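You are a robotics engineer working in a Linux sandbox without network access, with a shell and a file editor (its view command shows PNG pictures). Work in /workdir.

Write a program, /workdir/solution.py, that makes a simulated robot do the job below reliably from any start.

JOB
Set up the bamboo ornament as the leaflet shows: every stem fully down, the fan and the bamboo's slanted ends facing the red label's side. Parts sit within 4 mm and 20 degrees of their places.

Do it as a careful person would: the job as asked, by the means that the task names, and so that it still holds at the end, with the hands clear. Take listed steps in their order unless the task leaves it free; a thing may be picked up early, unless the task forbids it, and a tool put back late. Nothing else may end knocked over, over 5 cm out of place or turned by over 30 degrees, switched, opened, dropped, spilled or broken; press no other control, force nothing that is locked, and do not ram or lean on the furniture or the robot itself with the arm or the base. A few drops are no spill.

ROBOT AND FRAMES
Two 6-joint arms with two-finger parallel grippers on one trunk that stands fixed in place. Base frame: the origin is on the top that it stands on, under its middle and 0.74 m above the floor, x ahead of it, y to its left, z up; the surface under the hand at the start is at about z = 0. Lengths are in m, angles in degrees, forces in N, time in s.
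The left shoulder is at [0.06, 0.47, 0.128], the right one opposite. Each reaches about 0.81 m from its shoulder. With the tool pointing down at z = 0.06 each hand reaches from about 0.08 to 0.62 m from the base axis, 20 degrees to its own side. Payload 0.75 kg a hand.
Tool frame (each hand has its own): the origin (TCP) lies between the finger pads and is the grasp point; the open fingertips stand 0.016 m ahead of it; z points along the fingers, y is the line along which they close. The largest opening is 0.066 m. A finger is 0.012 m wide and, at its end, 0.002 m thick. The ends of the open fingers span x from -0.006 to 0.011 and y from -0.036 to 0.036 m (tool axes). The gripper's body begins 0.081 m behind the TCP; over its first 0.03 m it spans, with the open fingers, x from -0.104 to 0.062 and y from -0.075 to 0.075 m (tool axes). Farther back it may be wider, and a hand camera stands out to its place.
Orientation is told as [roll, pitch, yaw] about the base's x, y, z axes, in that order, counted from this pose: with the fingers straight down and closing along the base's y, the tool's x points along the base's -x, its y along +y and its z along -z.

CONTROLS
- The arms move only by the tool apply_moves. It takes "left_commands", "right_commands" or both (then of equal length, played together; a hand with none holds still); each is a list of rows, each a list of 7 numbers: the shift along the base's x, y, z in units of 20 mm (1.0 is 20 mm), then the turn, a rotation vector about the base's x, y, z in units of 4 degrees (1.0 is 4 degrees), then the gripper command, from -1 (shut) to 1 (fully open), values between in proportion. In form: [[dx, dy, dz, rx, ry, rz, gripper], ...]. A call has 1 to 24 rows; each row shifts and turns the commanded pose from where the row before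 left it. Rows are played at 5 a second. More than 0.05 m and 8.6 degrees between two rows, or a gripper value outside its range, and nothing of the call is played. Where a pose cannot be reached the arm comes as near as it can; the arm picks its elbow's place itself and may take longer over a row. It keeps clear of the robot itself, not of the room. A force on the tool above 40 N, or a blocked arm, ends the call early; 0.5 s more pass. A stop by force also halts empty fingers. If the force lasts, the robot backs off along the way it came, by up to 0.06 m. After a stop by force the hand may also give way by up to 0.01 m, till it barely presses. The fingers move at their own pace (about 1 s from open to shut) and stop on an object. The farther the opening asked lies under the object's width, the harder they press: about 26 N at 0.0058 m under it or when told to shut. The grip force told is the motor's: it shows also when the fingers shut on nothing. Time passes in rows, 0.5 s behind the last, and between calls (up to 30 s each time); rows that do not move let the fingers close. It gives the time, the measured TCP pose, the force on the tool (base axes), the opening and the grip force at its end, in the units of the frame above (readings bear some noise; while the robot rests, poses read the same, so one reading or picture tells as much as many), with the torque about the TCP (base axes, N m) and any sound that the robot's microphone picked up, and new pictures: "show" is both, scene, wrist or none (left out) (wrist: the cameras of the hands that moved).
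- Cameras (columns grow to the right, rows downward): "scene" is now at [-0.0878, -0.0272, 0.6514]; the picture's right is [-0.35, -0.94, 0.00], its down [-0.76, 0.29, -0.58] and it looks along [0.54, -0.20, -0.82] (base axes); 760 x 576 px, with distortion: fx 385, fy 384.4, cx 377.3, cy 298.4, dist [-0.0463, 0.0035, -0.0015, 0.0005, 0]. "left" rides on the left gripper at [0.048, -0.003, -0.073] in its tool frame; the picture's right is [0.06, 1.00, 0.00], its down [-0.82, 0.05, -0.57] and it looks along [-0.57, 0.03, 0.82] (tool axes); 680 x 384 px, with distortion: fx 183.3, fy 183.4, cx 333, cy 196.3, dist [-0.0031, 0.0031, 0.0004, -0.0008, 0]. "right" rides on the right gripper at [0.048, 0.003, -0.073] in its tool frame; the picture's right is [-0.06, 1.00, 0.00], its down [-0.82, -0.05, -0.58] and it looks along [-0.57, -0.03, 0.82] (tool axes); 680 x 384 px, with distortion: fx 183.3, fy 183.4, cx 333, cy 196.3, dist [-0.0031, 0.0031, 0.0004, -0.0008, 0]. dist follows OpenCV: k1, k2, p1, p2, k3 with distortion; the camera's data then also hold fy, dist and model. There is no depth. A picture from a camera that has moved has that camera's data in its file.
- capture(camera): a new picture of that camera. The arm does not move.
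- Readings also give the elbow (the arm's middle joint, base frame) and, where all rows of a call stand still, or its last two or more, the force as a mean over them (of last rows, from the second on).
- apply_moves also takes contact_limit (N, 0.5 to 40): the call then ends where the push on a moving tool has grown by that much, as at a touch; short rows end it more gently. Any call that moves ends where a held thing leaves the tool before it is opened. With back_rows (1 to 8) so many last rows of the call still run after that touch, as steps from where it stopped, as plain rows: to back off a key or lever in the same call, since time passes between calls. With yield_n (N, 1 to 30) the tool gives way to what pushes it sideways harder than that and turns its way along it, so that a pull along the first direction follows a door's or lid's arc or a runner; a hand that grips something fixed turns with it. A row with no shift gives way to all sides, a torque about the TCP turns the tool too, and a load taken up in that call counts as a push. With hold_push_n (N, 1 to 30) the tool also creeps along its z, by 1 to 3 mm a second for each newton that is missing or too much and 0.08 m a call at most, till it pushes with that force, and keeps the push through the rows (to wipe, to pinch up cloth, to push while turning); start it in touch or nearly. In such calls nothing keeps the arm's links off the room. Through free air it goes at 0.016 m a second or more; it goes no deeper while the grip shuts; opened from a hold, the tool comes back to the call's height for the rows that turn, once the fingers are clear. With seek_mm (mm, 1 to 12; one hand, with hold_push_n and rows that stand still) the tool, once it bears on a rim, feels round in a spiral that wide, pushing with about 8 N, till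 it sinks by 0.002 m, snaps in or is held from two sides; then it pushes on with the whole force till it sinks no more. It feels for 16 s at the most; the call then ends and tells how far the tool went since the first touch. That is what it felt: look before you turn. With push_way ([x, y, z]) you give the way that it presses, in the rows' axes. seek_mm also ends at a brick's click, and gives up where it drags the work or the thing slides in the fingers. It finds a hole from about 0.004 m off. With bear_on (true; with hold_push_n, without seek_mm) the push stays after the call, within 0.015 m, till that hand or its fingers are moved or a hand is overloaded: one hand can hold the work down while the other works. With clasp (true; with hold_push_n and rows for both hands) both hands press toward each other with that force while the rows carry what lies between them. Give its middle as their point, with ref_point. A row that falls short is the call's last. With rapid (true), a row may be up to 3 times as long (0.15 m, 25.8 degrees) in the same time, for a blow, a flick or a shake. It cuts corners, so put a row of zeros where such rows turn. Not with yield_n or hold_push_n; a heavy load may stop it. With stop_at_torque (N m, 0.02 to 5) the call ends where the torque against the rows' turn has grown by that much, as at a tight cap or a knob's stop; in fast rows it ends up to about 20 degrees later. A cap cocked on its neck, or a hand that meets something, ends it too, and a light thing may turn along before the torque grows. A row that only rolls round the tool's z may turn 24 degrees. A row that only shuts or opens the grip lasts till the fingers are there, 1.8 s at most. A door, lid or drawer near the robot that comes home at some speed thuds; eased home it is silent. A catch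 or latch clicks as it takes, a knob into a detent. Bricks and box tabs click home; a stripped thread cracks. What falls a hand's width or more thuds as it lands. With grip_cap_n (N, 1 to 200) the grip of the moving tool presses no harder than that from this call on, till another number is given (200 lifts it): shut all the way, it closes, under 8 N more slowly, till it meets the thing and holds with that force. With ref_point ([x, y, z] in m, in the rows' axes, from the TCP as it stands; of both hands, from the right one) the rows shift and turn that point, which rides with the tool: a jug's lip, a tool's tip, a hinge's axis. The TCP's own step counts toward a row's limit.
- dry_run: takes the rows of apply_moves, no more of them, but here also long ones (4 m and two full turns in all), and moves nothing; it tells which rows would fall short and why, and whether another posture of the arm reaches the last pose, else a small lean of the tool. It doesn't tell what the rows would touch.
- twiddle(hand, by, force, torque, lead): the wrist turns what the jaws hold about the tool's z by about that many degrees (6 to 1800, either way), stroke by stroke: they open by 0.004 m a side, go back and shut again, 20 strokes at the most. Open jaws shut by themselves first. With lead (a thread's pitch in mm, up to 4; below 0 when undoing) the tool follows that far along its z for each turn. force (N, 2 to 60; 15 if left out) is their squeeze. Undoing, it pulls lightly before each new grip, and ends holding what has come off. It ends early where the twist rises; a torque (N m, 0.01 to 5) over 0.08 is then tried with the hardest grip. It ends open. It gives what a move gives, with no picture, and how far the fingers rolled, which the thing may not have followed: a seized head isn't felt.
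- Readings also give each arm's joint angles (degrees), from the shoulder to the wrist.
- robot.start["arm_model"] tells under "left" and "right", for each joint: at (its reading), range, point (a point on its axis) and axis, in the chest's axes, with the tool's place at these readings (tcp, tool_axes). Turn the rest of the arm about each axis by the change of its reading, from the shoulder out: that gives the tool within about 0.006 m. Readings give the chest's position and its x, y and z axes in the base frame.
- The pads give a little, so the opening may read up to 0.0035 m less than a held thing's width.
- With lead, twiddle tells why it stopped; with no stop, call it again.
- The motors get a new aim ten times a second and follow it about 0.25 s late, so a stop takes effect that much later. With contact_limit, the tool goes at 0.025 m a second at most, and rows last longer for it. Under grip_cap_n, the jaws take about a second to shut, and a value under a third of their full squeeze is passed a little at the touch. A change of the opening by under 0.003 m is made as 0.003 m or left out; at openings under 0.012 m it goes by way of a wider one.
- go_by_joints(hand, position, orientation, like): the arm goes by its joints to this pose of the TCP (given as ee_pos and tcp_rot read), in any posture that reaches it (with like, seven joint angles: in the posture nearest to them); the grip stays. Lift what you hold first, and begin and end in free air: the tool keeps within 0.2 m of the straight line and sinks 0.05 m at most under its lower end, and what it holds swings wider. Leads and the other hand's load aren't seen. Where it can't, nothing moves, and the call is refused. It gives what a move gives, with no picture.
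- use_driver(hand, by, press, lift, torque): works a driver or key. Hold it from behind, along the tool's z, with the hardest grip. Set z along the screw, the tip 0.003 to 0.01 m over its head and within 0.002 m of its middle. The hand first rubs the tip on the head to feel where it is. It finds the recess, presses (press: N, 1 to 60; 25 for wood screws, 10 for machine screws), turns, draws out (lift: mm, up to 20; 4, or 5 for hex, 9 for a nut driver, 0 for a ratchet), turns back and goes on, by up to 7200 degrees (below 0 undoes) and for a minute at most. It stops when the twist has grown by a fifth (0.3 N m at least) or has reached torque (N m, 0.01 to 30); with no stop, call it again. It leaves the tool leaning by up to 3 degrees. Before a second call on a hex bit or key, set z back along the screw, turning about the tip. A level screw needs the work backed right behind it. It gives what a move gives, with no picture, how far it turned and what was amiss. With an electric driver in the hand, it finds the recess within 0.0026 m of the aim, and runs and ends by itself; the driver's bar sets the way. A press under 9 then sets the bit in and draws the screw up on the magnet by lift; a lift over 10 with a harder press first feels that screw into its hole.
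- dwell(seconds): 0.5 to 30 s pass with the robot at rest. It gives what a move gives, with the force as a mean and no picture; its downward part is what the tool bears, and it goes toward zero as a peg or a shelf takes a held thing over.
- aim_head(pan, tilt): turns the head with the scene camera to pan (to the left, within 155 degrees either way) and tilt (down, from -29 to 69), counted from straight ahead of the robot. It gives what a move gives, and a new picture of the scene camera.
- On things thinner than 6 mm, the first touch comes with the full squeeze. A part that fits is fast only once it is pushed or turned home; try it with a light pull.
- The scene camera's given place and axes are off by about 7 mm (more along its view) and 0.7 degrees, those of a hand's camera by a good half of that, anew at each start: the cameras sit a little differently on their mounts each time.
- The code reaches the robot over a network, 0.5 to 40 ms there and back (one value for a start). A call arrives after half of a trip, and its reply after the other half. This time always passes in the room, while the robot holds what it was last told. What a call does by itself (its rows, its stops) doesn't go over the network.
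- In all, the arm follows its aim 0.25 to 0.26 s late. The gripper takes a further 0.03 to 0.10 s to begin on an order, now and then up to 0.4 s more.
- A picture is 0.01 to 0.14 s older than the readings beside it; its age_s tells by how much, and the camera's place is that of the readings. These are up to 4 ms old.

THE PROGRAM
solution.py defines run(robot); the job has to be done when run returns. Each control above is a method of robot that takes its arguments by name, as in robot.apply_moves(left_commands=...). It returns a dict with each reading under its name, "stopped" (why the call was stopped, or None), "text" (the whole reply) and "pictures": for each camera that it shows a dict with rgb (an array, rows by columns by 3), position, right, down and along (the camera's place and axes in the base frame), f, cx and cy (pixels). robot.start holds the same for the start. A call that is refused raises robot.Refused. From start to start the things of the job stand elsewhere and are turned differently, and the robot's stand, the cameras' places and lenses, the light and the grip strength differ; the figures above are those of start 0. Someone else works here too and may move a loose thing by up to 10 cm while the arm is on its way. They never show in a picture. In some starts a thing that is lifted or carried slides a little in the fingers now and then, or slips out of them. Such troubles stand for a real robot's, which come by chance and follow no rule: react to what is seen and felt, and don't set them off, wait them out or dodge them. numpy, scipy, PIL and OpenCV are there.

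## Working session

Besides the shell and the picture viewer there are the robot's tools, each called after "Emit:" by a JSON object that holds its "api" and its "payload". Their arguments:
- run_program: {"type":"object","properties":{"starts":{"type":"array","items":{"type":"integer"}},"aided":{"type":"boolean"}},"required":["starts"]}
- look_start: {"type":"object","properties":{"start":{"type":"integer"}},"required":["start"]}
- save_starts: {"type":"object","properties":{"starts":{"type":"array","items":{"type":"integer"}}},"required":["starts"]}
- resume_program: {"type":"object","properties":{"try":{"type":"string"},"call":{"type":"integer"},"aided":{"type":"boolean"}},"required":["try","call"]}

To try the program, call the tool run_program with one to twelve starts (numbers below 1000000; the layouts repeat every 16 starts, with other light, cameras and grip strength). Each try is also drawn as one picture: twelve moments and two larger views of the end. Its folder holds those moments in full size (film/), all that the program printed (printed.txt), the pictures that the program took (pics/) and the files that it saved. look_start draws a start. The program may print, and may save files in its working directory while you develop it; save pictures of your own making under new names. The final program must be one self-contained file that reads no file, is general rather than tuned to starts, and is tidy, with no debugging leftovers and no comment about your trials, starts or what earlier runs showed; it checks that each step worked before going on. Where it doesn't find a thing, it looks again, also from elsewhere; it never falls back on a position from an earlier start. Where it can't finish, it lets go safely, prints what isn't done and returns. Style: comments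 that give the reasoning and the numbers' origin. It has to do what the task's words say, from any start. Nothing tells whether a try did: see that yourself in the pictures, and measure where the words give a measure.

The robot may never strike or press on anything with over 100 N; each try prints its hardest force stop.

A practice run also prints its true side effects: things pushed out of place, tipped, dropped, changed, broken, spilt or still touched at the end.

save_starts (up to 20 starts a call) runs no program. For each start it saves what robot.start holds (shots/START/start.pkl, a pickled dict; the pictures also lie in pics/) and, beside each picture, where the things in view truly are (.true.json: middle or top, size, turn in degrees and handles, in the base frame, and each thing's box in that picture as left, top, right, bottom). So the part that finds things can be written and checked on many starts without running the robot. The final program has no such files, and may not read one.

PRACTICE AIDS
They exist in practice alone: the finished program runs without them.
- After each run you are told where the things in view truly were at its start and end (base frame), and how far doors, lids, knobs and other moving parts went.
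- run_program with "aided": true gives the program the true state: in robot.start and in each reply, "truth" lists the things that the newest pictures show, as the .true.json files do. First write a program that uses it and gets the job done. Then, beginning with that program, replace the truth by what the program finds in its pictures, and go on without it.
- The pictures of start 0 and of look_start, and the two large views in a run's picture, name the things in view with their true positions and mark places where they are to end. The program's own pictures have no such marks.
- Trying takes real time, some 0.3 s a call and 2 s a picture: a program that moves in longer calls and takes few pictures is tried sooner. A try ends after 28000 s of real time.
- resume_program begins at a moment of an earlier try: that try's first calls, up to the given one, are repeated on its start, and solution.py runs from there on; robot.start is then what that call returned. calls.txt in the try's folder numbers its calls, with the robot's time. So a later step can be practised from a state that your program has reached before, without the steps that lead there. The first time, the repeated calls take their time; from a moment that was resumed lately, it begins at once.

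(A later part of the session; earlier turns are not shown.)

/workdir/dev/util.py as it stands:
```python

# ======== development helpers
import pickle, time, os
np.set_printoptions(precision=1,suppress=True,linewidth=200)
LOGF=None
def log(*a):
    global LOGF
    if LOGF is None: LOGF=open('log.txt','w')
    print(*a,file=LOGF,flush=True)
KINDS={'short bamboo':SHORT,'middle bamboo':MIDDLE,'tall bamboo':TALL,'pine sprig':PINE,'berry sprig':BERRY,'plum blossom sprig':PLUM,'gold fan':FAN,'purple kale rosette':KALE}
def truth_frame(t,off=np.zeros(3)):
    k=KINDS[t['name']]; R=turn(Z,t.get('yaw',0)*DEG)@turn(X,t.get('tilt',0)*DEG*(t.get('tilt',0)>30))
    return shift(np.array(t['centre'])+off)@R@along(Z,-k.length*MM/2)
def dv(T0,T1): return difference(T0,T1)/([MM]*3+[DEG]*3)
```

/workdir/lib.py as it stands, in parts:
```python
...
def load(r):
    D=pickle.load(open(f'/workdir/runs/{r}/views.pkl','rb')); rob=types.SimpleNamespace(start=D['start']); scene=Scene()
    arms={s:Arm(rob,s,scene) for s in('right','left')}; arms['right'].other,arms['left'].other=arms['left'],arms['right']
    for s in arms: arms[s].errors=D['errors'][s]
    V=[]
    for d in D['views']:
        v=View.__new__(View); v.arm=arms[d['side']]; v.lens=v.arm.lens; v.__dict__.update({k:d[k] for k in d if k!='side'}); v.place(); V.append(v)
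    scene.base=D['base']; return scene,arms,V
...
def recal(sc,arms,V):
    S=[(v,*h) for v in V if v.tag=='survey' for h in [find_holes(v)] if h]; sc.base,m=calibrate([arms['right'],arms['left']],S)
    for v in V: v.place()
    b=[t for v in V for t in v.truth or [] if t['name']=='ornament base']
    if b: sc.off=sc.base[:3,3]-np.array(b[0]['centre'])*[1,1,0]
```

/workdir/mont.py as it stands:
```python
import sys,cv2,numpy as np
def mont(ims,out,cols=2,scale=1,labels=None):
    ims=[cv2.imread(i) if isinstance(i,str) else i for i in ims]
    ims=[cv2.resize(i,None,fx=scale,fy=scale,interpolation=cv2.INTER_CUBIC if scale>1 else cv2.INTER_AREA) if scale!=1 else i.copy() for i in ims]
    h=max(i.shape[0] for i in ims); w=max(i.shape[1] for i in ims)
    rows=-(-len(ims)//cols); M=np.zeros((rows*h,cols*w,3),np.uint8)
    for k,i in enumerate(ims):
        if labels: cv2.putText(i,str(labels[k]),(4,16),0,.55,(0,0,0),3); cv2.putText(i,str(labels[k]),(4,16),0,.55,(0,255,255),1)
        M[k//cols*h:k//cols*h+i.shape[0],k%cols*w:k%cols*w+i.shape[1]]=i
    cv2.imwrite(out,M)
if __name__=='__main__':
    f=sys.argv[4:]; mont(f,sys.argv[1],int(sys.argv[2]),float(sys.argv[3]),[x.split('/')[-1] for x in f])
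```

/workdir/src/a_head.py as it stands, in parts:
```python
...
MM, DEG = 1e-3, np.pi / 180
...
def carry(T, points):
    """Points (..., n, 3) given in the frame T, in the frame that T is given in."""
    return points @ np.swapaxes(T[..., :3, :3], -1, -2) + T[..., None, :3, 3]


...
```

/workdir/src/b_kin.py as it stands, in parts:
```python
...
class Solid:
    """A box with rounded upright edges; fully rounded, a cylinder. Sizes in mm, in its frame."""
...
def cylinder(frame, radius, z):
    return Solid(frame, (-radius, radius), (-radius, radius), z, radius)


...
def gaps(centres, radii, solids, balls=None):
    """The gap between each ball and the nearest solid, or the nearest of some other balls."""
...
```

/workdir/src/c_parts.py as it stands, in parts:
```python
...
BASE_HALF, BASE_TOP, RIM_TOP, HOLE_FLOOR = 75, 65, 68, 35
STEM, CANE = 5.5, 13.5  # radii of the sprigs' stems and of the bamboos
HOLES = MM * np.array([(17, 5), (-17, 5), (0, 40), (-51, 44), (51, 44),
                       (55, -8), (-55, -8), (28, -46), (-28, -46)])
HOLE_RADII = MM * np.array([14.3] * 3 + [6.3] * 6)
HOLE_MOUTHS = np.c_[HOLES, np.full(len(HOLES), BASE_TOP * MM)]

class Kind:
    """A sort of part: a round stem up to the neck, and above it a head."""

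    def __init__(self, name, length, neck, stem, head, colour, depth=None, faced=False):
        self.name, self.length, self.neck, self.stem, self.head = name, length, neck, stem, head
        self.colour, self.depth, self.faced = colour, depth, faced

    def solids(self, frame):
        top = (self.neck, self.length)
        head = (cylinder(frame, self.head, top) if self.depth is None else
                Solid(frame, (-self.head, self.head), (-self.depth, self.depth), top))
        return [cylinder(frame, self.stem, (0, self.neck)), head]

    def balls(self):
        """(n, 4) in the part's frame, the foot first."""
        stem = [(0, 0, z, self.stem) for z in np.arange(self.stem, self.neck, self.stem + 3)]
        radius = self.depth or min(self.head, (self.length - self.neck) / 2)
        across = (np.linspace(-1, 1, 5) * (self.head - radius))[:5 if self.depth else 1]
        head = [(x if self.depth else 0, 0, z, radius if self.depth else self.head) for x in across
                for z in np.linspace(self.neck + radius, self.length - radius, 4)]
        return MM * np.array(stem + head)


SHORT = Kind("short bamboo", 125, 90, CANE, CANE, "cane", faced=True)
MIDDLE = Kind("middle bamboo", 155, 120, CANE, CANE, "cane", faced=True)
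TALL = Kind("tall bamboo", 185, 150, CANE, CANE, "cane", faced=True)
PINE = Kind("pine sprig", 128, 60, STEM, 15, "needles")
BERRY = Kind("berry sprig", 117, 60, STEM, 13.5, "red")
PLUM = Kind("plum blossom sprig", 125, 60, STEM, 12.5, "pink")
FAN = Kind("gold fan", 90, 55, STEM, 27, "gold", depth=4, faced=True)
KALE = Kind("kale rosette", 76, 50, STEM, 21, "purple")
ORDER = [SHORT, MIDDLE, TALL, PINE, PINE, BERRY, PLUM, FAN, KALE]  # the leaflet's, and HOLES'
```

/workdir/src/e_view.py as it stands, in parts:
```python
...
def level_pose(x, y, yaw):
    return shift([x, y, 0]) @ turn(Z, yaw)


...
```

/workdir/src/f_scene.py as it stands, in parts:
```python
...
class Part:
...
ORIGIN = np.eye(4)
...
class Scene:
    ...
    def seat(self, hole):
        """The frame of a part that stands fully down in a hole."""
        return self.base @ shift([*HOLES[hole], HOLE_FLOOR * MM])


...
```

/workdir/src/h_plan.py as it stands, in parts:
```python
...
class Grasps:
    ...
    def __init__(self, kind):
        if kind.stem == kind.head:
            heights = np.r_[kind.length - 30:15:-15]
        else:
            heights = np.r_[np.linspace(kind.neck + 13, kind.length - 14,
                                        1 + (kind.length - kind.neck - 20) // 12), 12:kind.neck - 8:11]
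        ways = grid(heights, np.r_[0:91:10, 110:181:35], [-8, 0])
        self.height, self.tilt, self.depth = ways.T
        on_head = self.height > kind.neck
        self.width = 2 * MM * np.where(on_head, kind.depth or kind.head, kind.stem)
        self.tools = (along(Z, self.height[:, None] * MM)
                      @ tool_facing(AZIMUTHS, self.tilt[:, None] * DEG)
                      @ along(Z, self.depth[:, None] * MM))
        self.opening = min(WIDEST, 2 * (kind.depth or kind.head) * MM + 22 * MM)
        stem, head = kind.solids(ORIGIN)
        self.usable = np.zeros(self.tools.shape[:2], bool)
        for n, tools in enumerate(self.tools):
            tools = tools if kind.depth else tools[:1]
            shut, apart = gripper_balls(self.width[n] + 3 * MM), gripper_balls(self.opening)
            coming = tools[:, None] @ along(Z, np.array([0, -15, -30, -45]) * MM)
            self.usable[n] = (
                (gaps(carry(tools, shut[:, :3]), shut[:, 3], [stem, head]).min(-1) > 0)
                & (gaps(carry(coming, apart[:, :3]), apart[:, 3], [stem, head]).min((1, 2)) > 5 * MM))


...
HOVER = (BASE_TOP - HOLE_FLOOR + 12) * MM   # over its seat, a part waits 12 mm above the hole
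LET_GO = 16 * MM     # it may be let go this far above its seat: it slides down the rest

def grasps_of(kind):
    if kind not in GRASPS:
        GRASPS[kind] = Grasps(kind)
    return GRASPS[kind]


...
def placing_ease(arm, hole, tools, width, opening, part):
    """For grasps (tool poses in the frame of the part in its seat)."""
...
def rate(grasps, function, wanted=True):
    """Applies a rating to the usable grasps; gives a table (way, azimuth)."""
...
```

View /workdir/v/a.png

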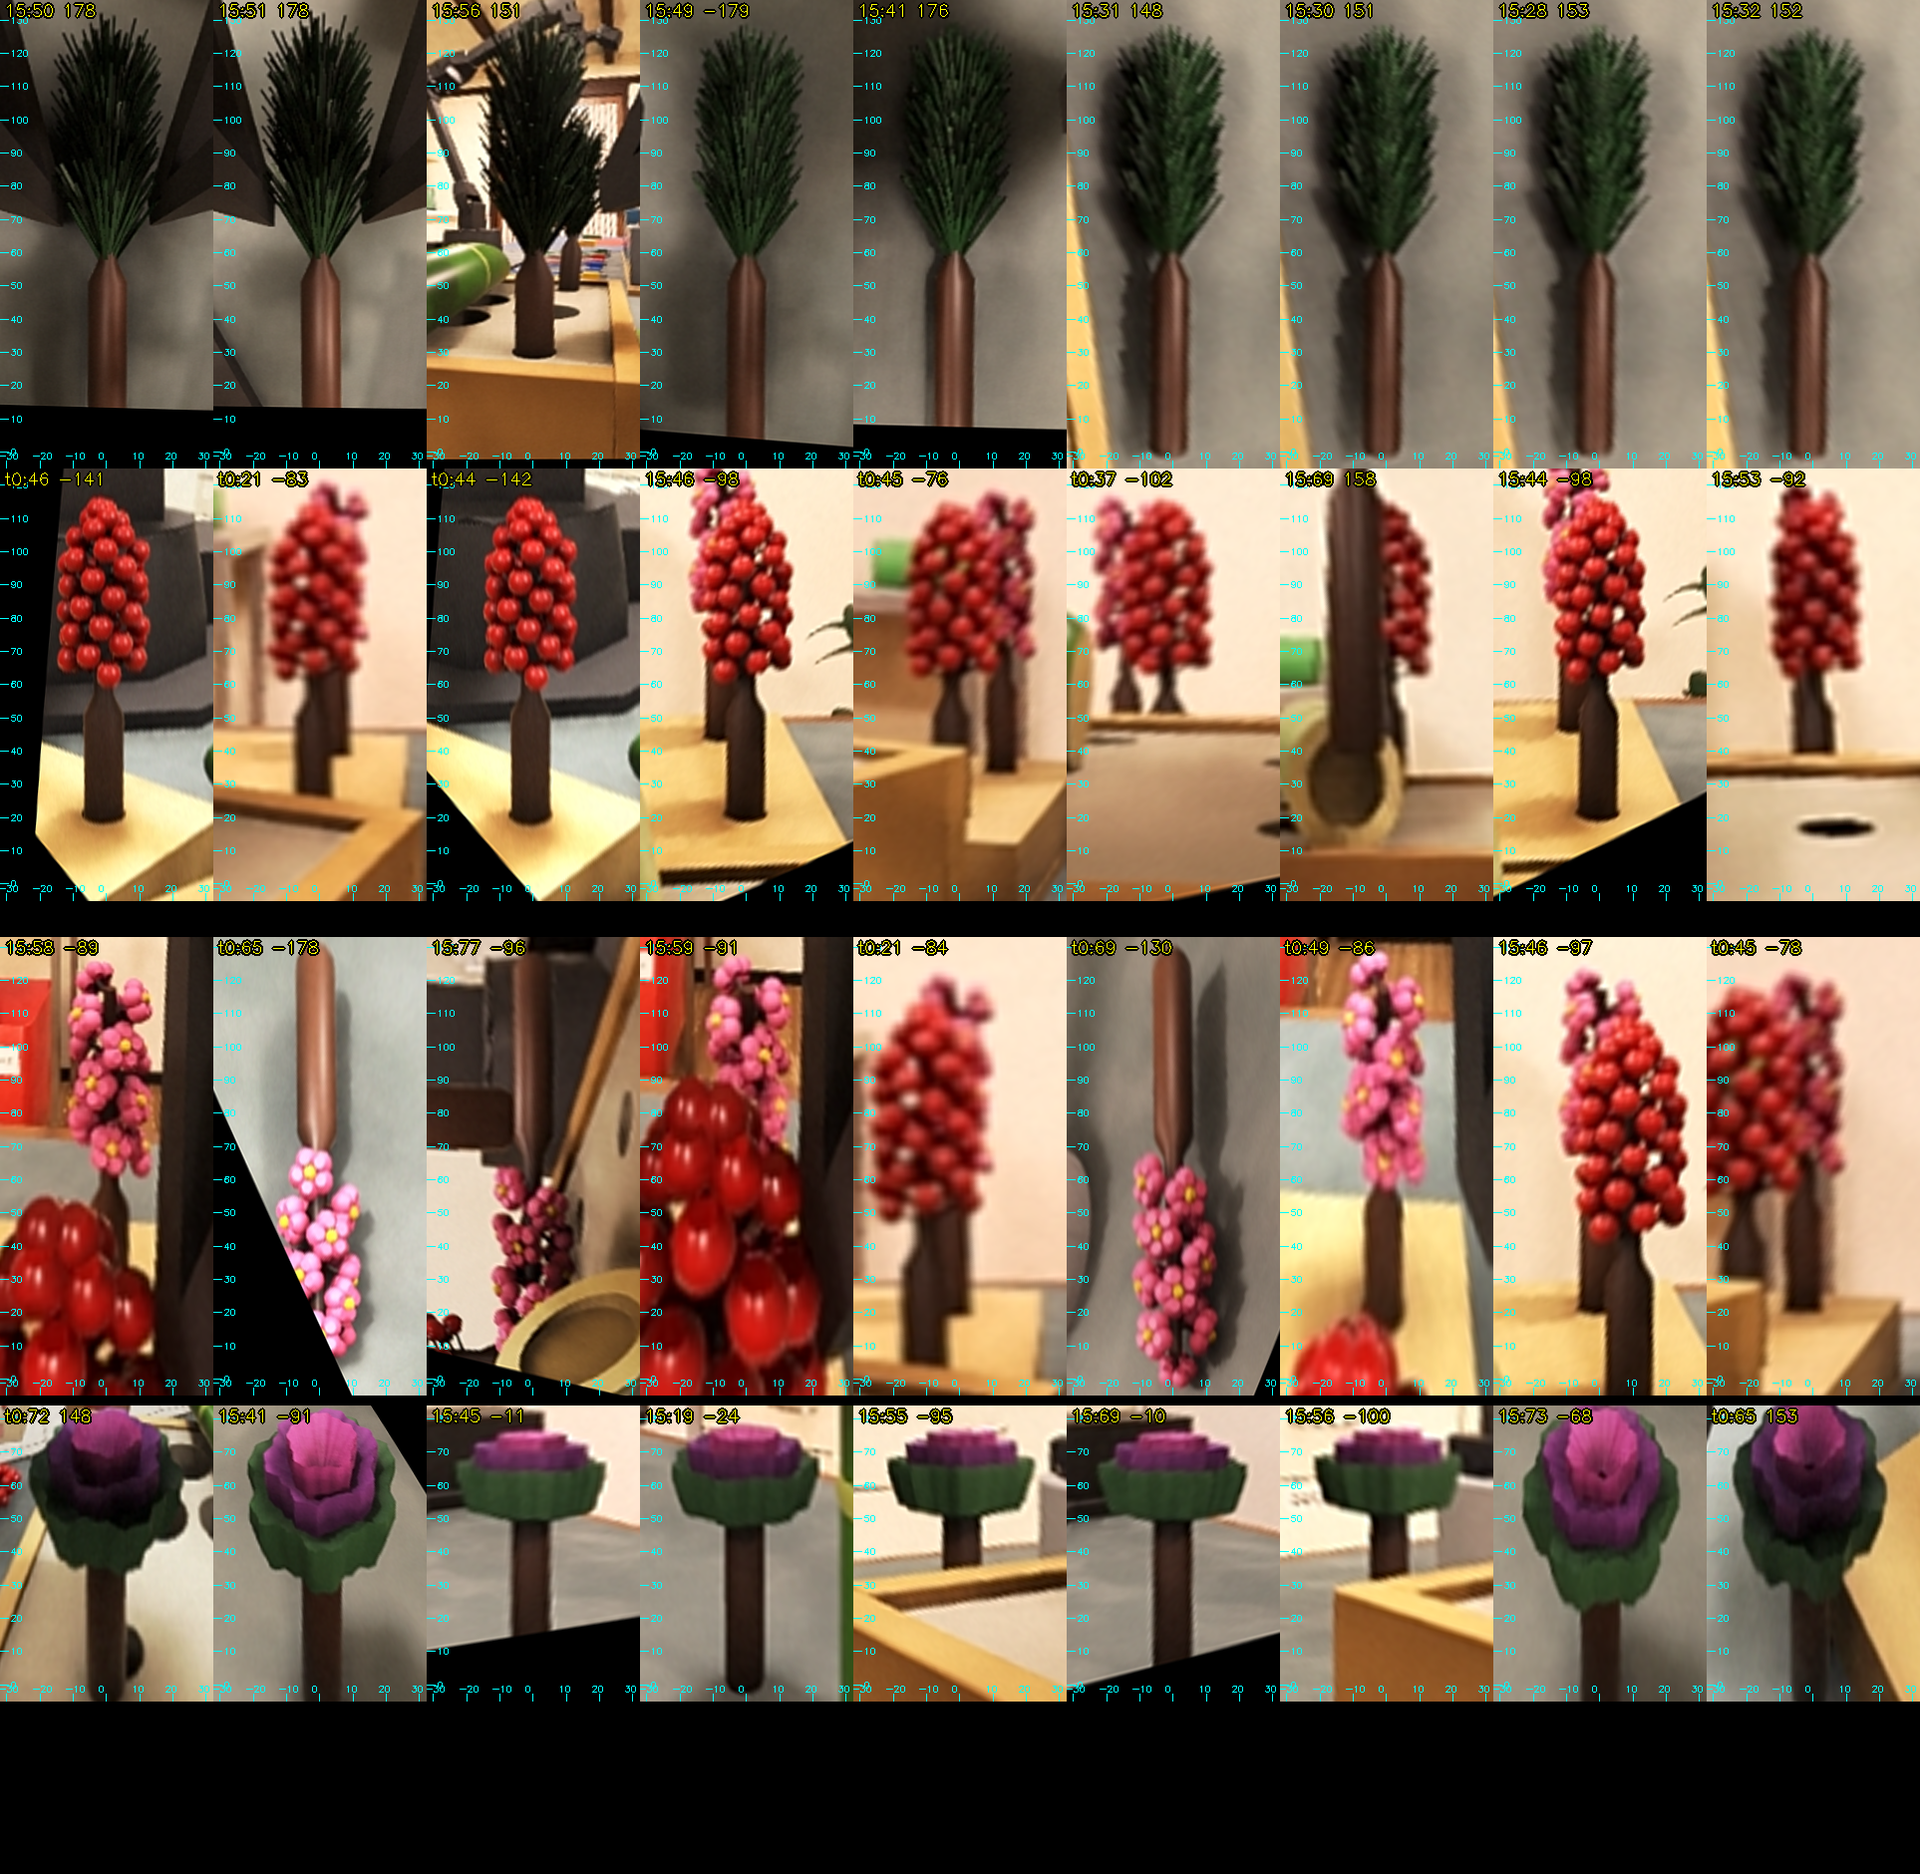

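View /workdir/v/b.png

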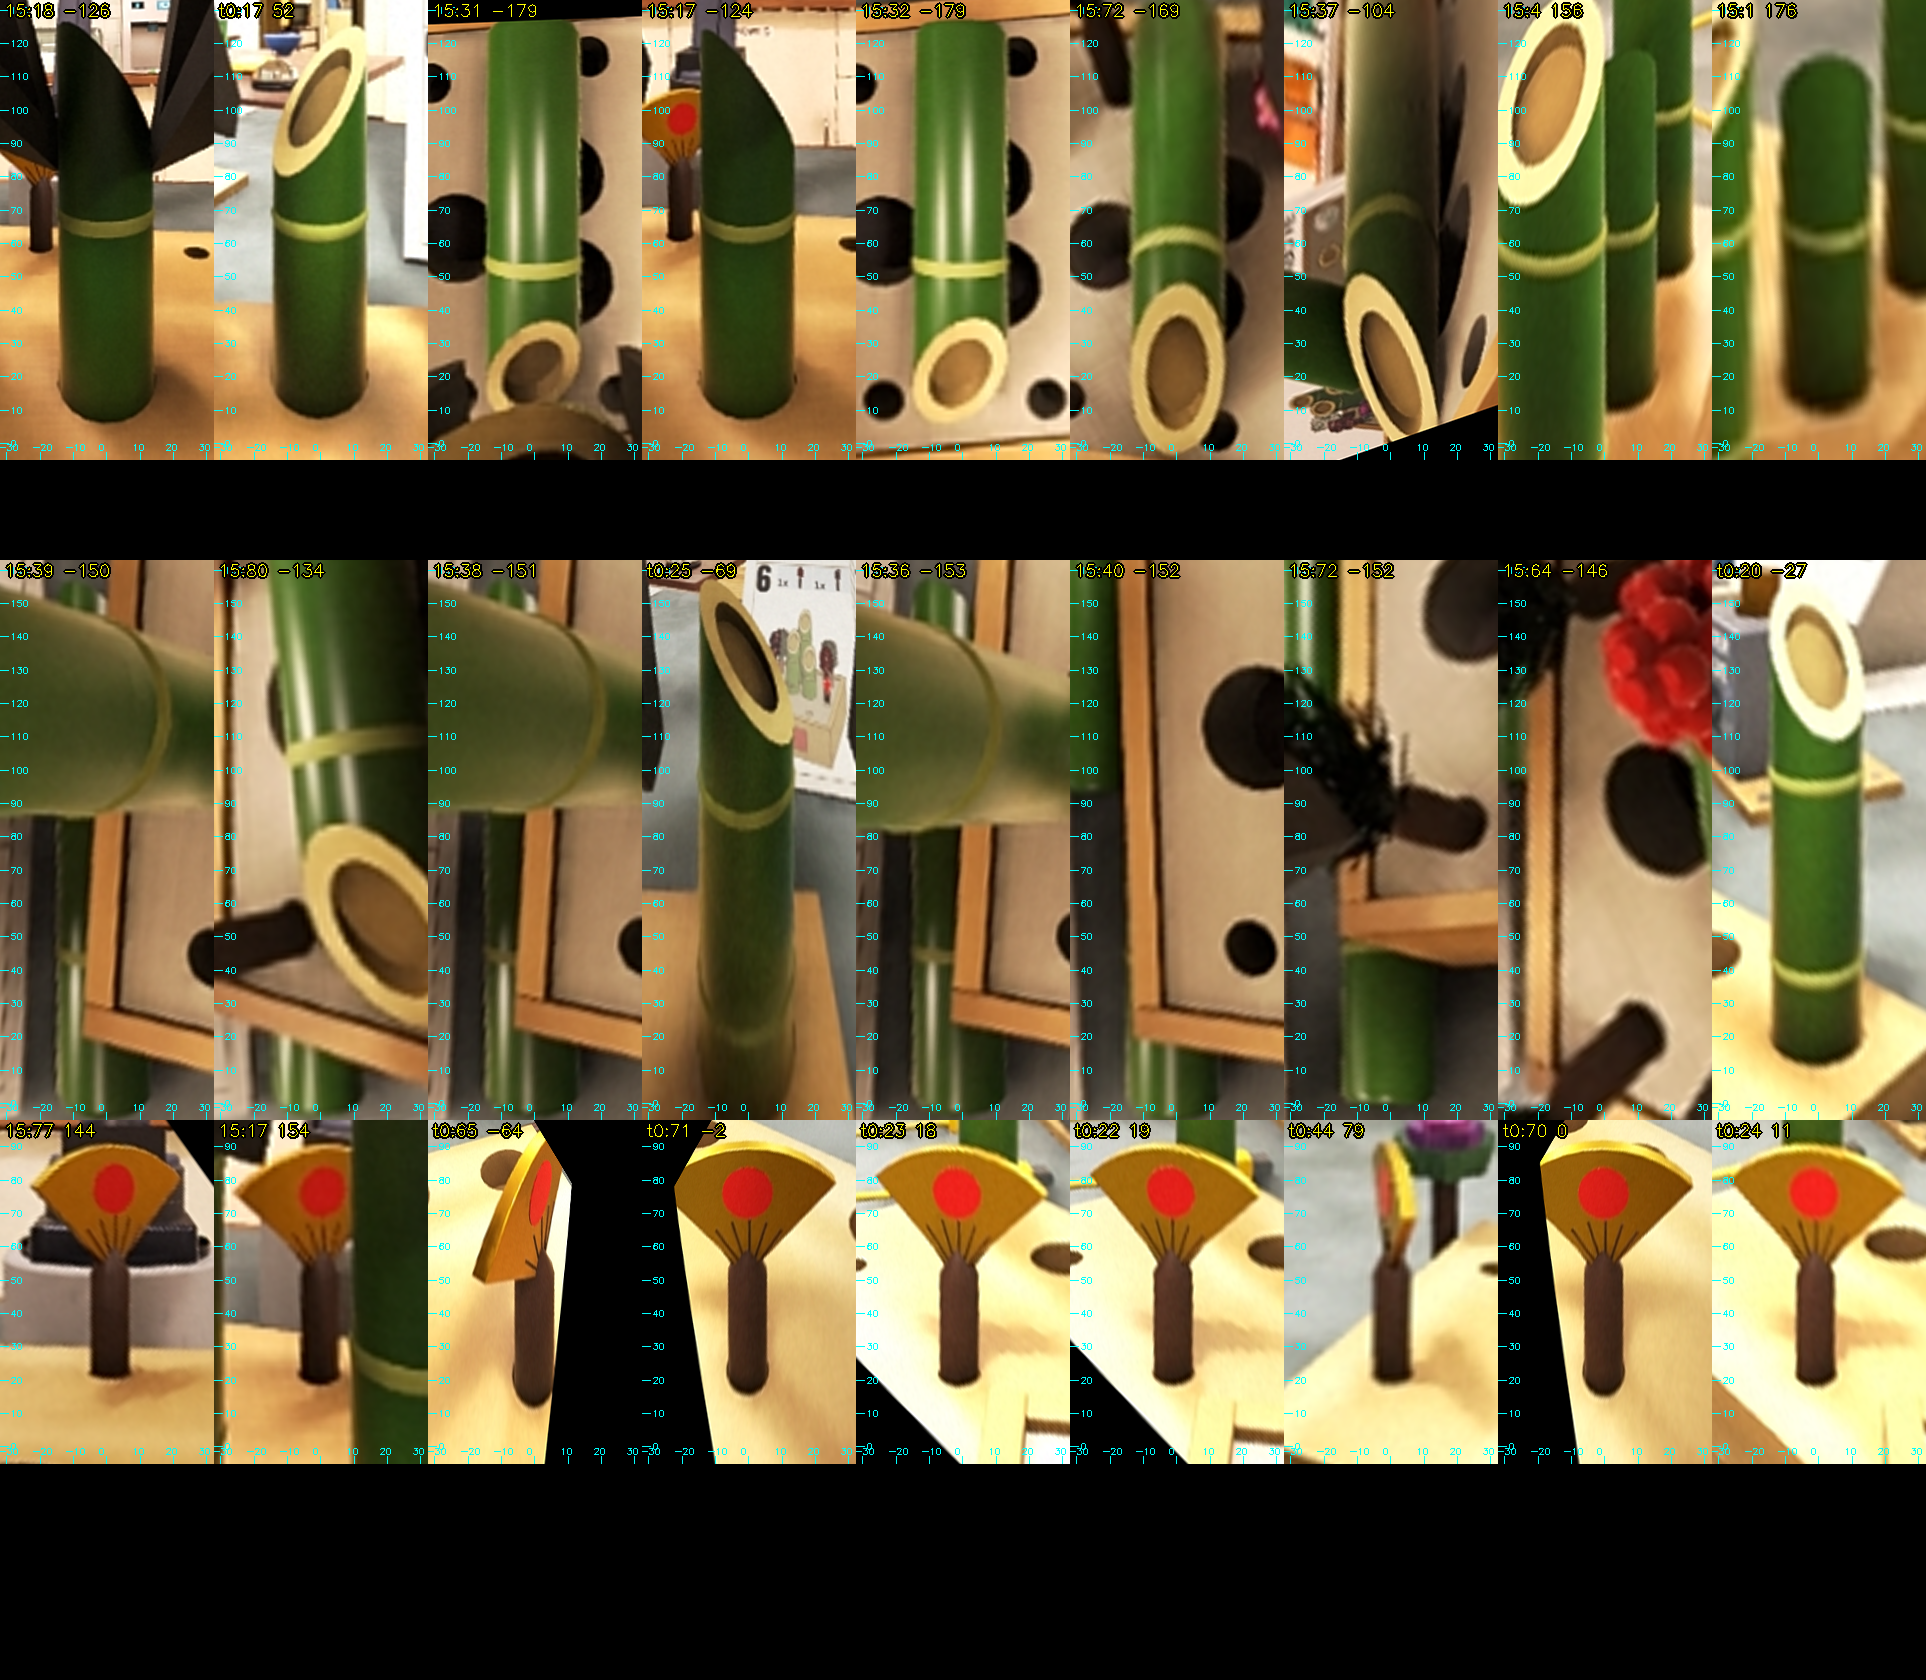

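```bash
cd /workdir; python3 - <<'E'
s=open('src/c_parts.py').read()
i=s.index('class Kind:')
s=s[:i].replace("STEM, CANE = 5.5, 13.5","STEM, CANE = 5.8, 13.8").replace("[14.3] * 3 + [6.3] * 6","[14.4] * 3 + [6.4] * 6")+'''class Kind:
    """A sort of part: a round stem up to the neck, and above it a head of the given radius.
    The fan's head is a plate, `depth` thick either way."""

    def __init__(self, name, length, neck, stem, head, colour, depth=None, faced=False):
        self.name, self.length, self.neck, self.stem, self.head = name, length, neck, stem, head
        self.colour, self.depth, self.faced = colour, depth, faced

    def solids(self, frame):
        top = (self.neck, self.length)
        if self.depth is None:
            return [cylinder(frame, self.stem, (0, self.neck)), cylinder(frame, self.head, top)]
        thick = (-self.depth, self.depth)
        return [cylinder(frame, self.stem, (0, self.neck)), Solid(frame, (-16, 16), thick, top),
                Solid(frame, (-self.head, self.head), thick, (self.neck + 10, self.length - 4))]

    def balls(self):
        """(n, 4) in the part's frame, the foot first."""
        stem = [(0, 0, z, self.stem) for z in np.arange(self.stem, self.neck, self.stem + 3)]
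        if self.depth is None:
            end = min(self.head, (self.length - self.neck) / 2)
            head = [(0, 0, z, self.head) for z in np.linspace(self.neck + end, self.length - end, 4)]
        else:
            head = [(x, 0, 85 - x * x / 60, 6) for x in range(-22, 23, 11)] + [(0, 0, 68, 9)]
        return MM * np.array(stem + head)


SHORT = Kind("short bamboo", 125, 85, CANE, CANE, "cane", faced=True)
MIDDLE = Kind("middle bamboo", 155, 115, CANE, CANE, "cane", faced=True)
TALL = Kind("tall bamboo", 185, 145, CANE, CANE, "cane", faced=True)
PINE = Kind("pine sprig", 128, 62, STEM, 15, "needles")
BERRY = Kind("berry sprig", 117, 60, STEM, 13.5, "red")
PLUM = Kind("plum blossom sprig", 125, 61, STEM, 12.5, "pink")
FAN = Kind("gold fan", 90, 56, STEM, 27, "gold", depth=3, faced=True)
KALE = Kind("kale rosette", 76, 50, STEM, 21, "purple")
ORDER = [SHORT, MIDDLE, TALL, PINE, PINE, BERRY, PLUM, FAN, KALE]  # the leaflet's, and HOLES'


'''
open('src/c_parts.py','w').write(s)
s=open('src/h_plan.py').read()
s=s.replace("heights = np.r_[kind.length - 30:15:-15]","heights = np.r_[kind.neck + 3:15:-14]")
s=s.replace("""            heights = np.r_[np.linspace(kind.neck + 13, kind.length - 14,
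                                        1 + (kind.length - kind.neck - 20) // 12), 12:kind.neck - 8:11]
""","""            heights = np.r_[np.linspace(kind.neck + 12, kind.length - 14,
                                        1 + (kind.length - kind.neck - 20) // 12), 12:kind.neck - 8:11]
""")
s=s.replace("2 * (kind.depth or kind.head) * MM + 22 * MM)","2 * (kind.depth or kind.head) * MM + 16 * MM)")
s=s.replace("gaps(carry(tools, shut[:, :3]), shut[:, 3], [stem, head])","gaps(carry(tools, shut[:, :3]), shut[:, 3], own)").replace("apart[:, 3], [stem, head]).min((1, 2)) > 5 * MM","apart[:, 3], own).min((1, 2)) > 4 * MM").replace("stem, head = kind.solids(ORIGIN)","own = kind.solids(ORIGIN)")
s=s.replace("LET_GO = 16 * MM ","LET_GO = 10 * MM ")
open('src/h_plan.py','w').write(s)
E
cat > t7.py <<'E'
from lib import *
sc,arms,V=load('007_start15'); recal(sc,arms,V); sc.unseen=False
for yaw in (-88,0,90,180):
  sc.base=level_pose(.3,-.17,yaw*DEG); sc.parts=[]
  for h,k in enumerate(ORDER):
    g=grasps_of(k); p=Part(k,sc.seat(h)); c=rate(g,lambda T,w:placing_ease(arms['right'],h,T,w,g.opening,p)); sc.parts.append(p)
    if k in(FAN,KALE):
        print(yaw,k.name,[(int(g.height[w]),int(g.tilt[w]),int(g.depth[w]),int(c[w].argmin()*10),round(float(c[w].min()),1)) for w in np.argsort(c.min(1))[:6]])
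        if k is FAN: print('   usable',[(int(g.height[w]),int(g.tilt[w]),int(g.usable[w].sum())) for w in range(len(g.tilt)) if g.depth[w]==0 and g.usable[w].any() and g.height[w]>30 and yaw==0])
E
python3 t7.py
```

```text
-88 gold fan [(68, 0, -8, 0, inf), (68, 0, 0, 0, inf), (68, 10, -8, 0, inf), (68, 10, 0, 0, inf), (68, 20, -8, 0, inf), (68, 20, 0, 0, inf)]
   usable []
-88 kale rosette [(62, 30, -8, 60, 2.7), (62, 40, -8, 60, 3.1), (62, 50, -8, 60, 3.4), (62, 20, -8, 70, 4.7), (62, 10, 0, 0, inf), (62, 10, -8, 0, inf)]
0 gold fan [(68, 0, -8, 0, inf), (68, 0, 0, 0, inf), (68, 10, -8, 0, inf), (68, 10, 0, 0, inf), (68, 20, -8, 0, inf), (68, 20, 0, 0, inf)]
   usable [(68, 60, 2), (68, 70, 2), (68, 80, 2), (68, 90, 2), (76, 0, 2), (76, 10, 2), (76, 20, 2), (76, 30, 2), (76, 40, 2), (76, 50, 2), (76, 60, 2), (76, 70, 2), (76, 80, 2), (76, 90, 2), (76, 110, 2), (34, 0, 6), (34, 10, 2), (34, 20, 2), (34, 30, 2), (34, 40, 2), (34, 50, 2), (34, 60, 8), (34, 70, 16), (34, 80, 36), (34, 90, 36), (34, 110, 36), (34, 145, 36), (34, 180, 36), (45, 0, 6), (45, 10, 2), (45, 20, 2), (45, 30, 2), (45, 40, 2), (45, 50, 2), (45, 60, 2), (45, 70, 2), (45, 80, 6), (45, 90, 6), (45, 110, 10), (45, 145, 6), (45, 180, 10)]
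0 kale rosette [(62, 30, -8, 60, 2.8), (62, 40, -8, 60, 3.7), (62, 20, -8, 70, 4.7), (62, 60, -8, 60, 5.2), (62, 50, -8, 60, 5.4), (62, 70, -8, 60, 5.4)]
90 gold fan [(68, 0, -8, 0, inf), (68, 0, 0, 0, inf), (68, 10, -8, 0, inf), (68, 10, 0, 0, inf), (68, 20, -8, 0, inf), (68, 20, 0, 0, inf)]
   usable []
90 kale rosette [(62, 30, -8, 60, 2.8), (62, 40, -8, 60, 3.2), (62, 50, -8, 60, 3.6), (62, 60, -8, 60, 4.0), (62, 70, -8, 60, 4.6), (62, 20, -8, 70, 4.7)]
180 gold fan [(45, 80, -8, 170, 4.4), (68, 0, -8, 0, inf), (68, 10, -8, 0, inf), (68, 0, 0, 0, inf), (68, 20, -8, 0, inf), (68, 20, 0, 0, inf)]
   usable []
180 kale rosette [(62, 40, -8, 150, 4.7), (62, 20, -8, 140, 4.9), (62, 10, -8, 0, inf), (62, 0, -8, 0, inf), (62, 10, 0, 0, inf), (62, 20, 0, 0, inf)]
```

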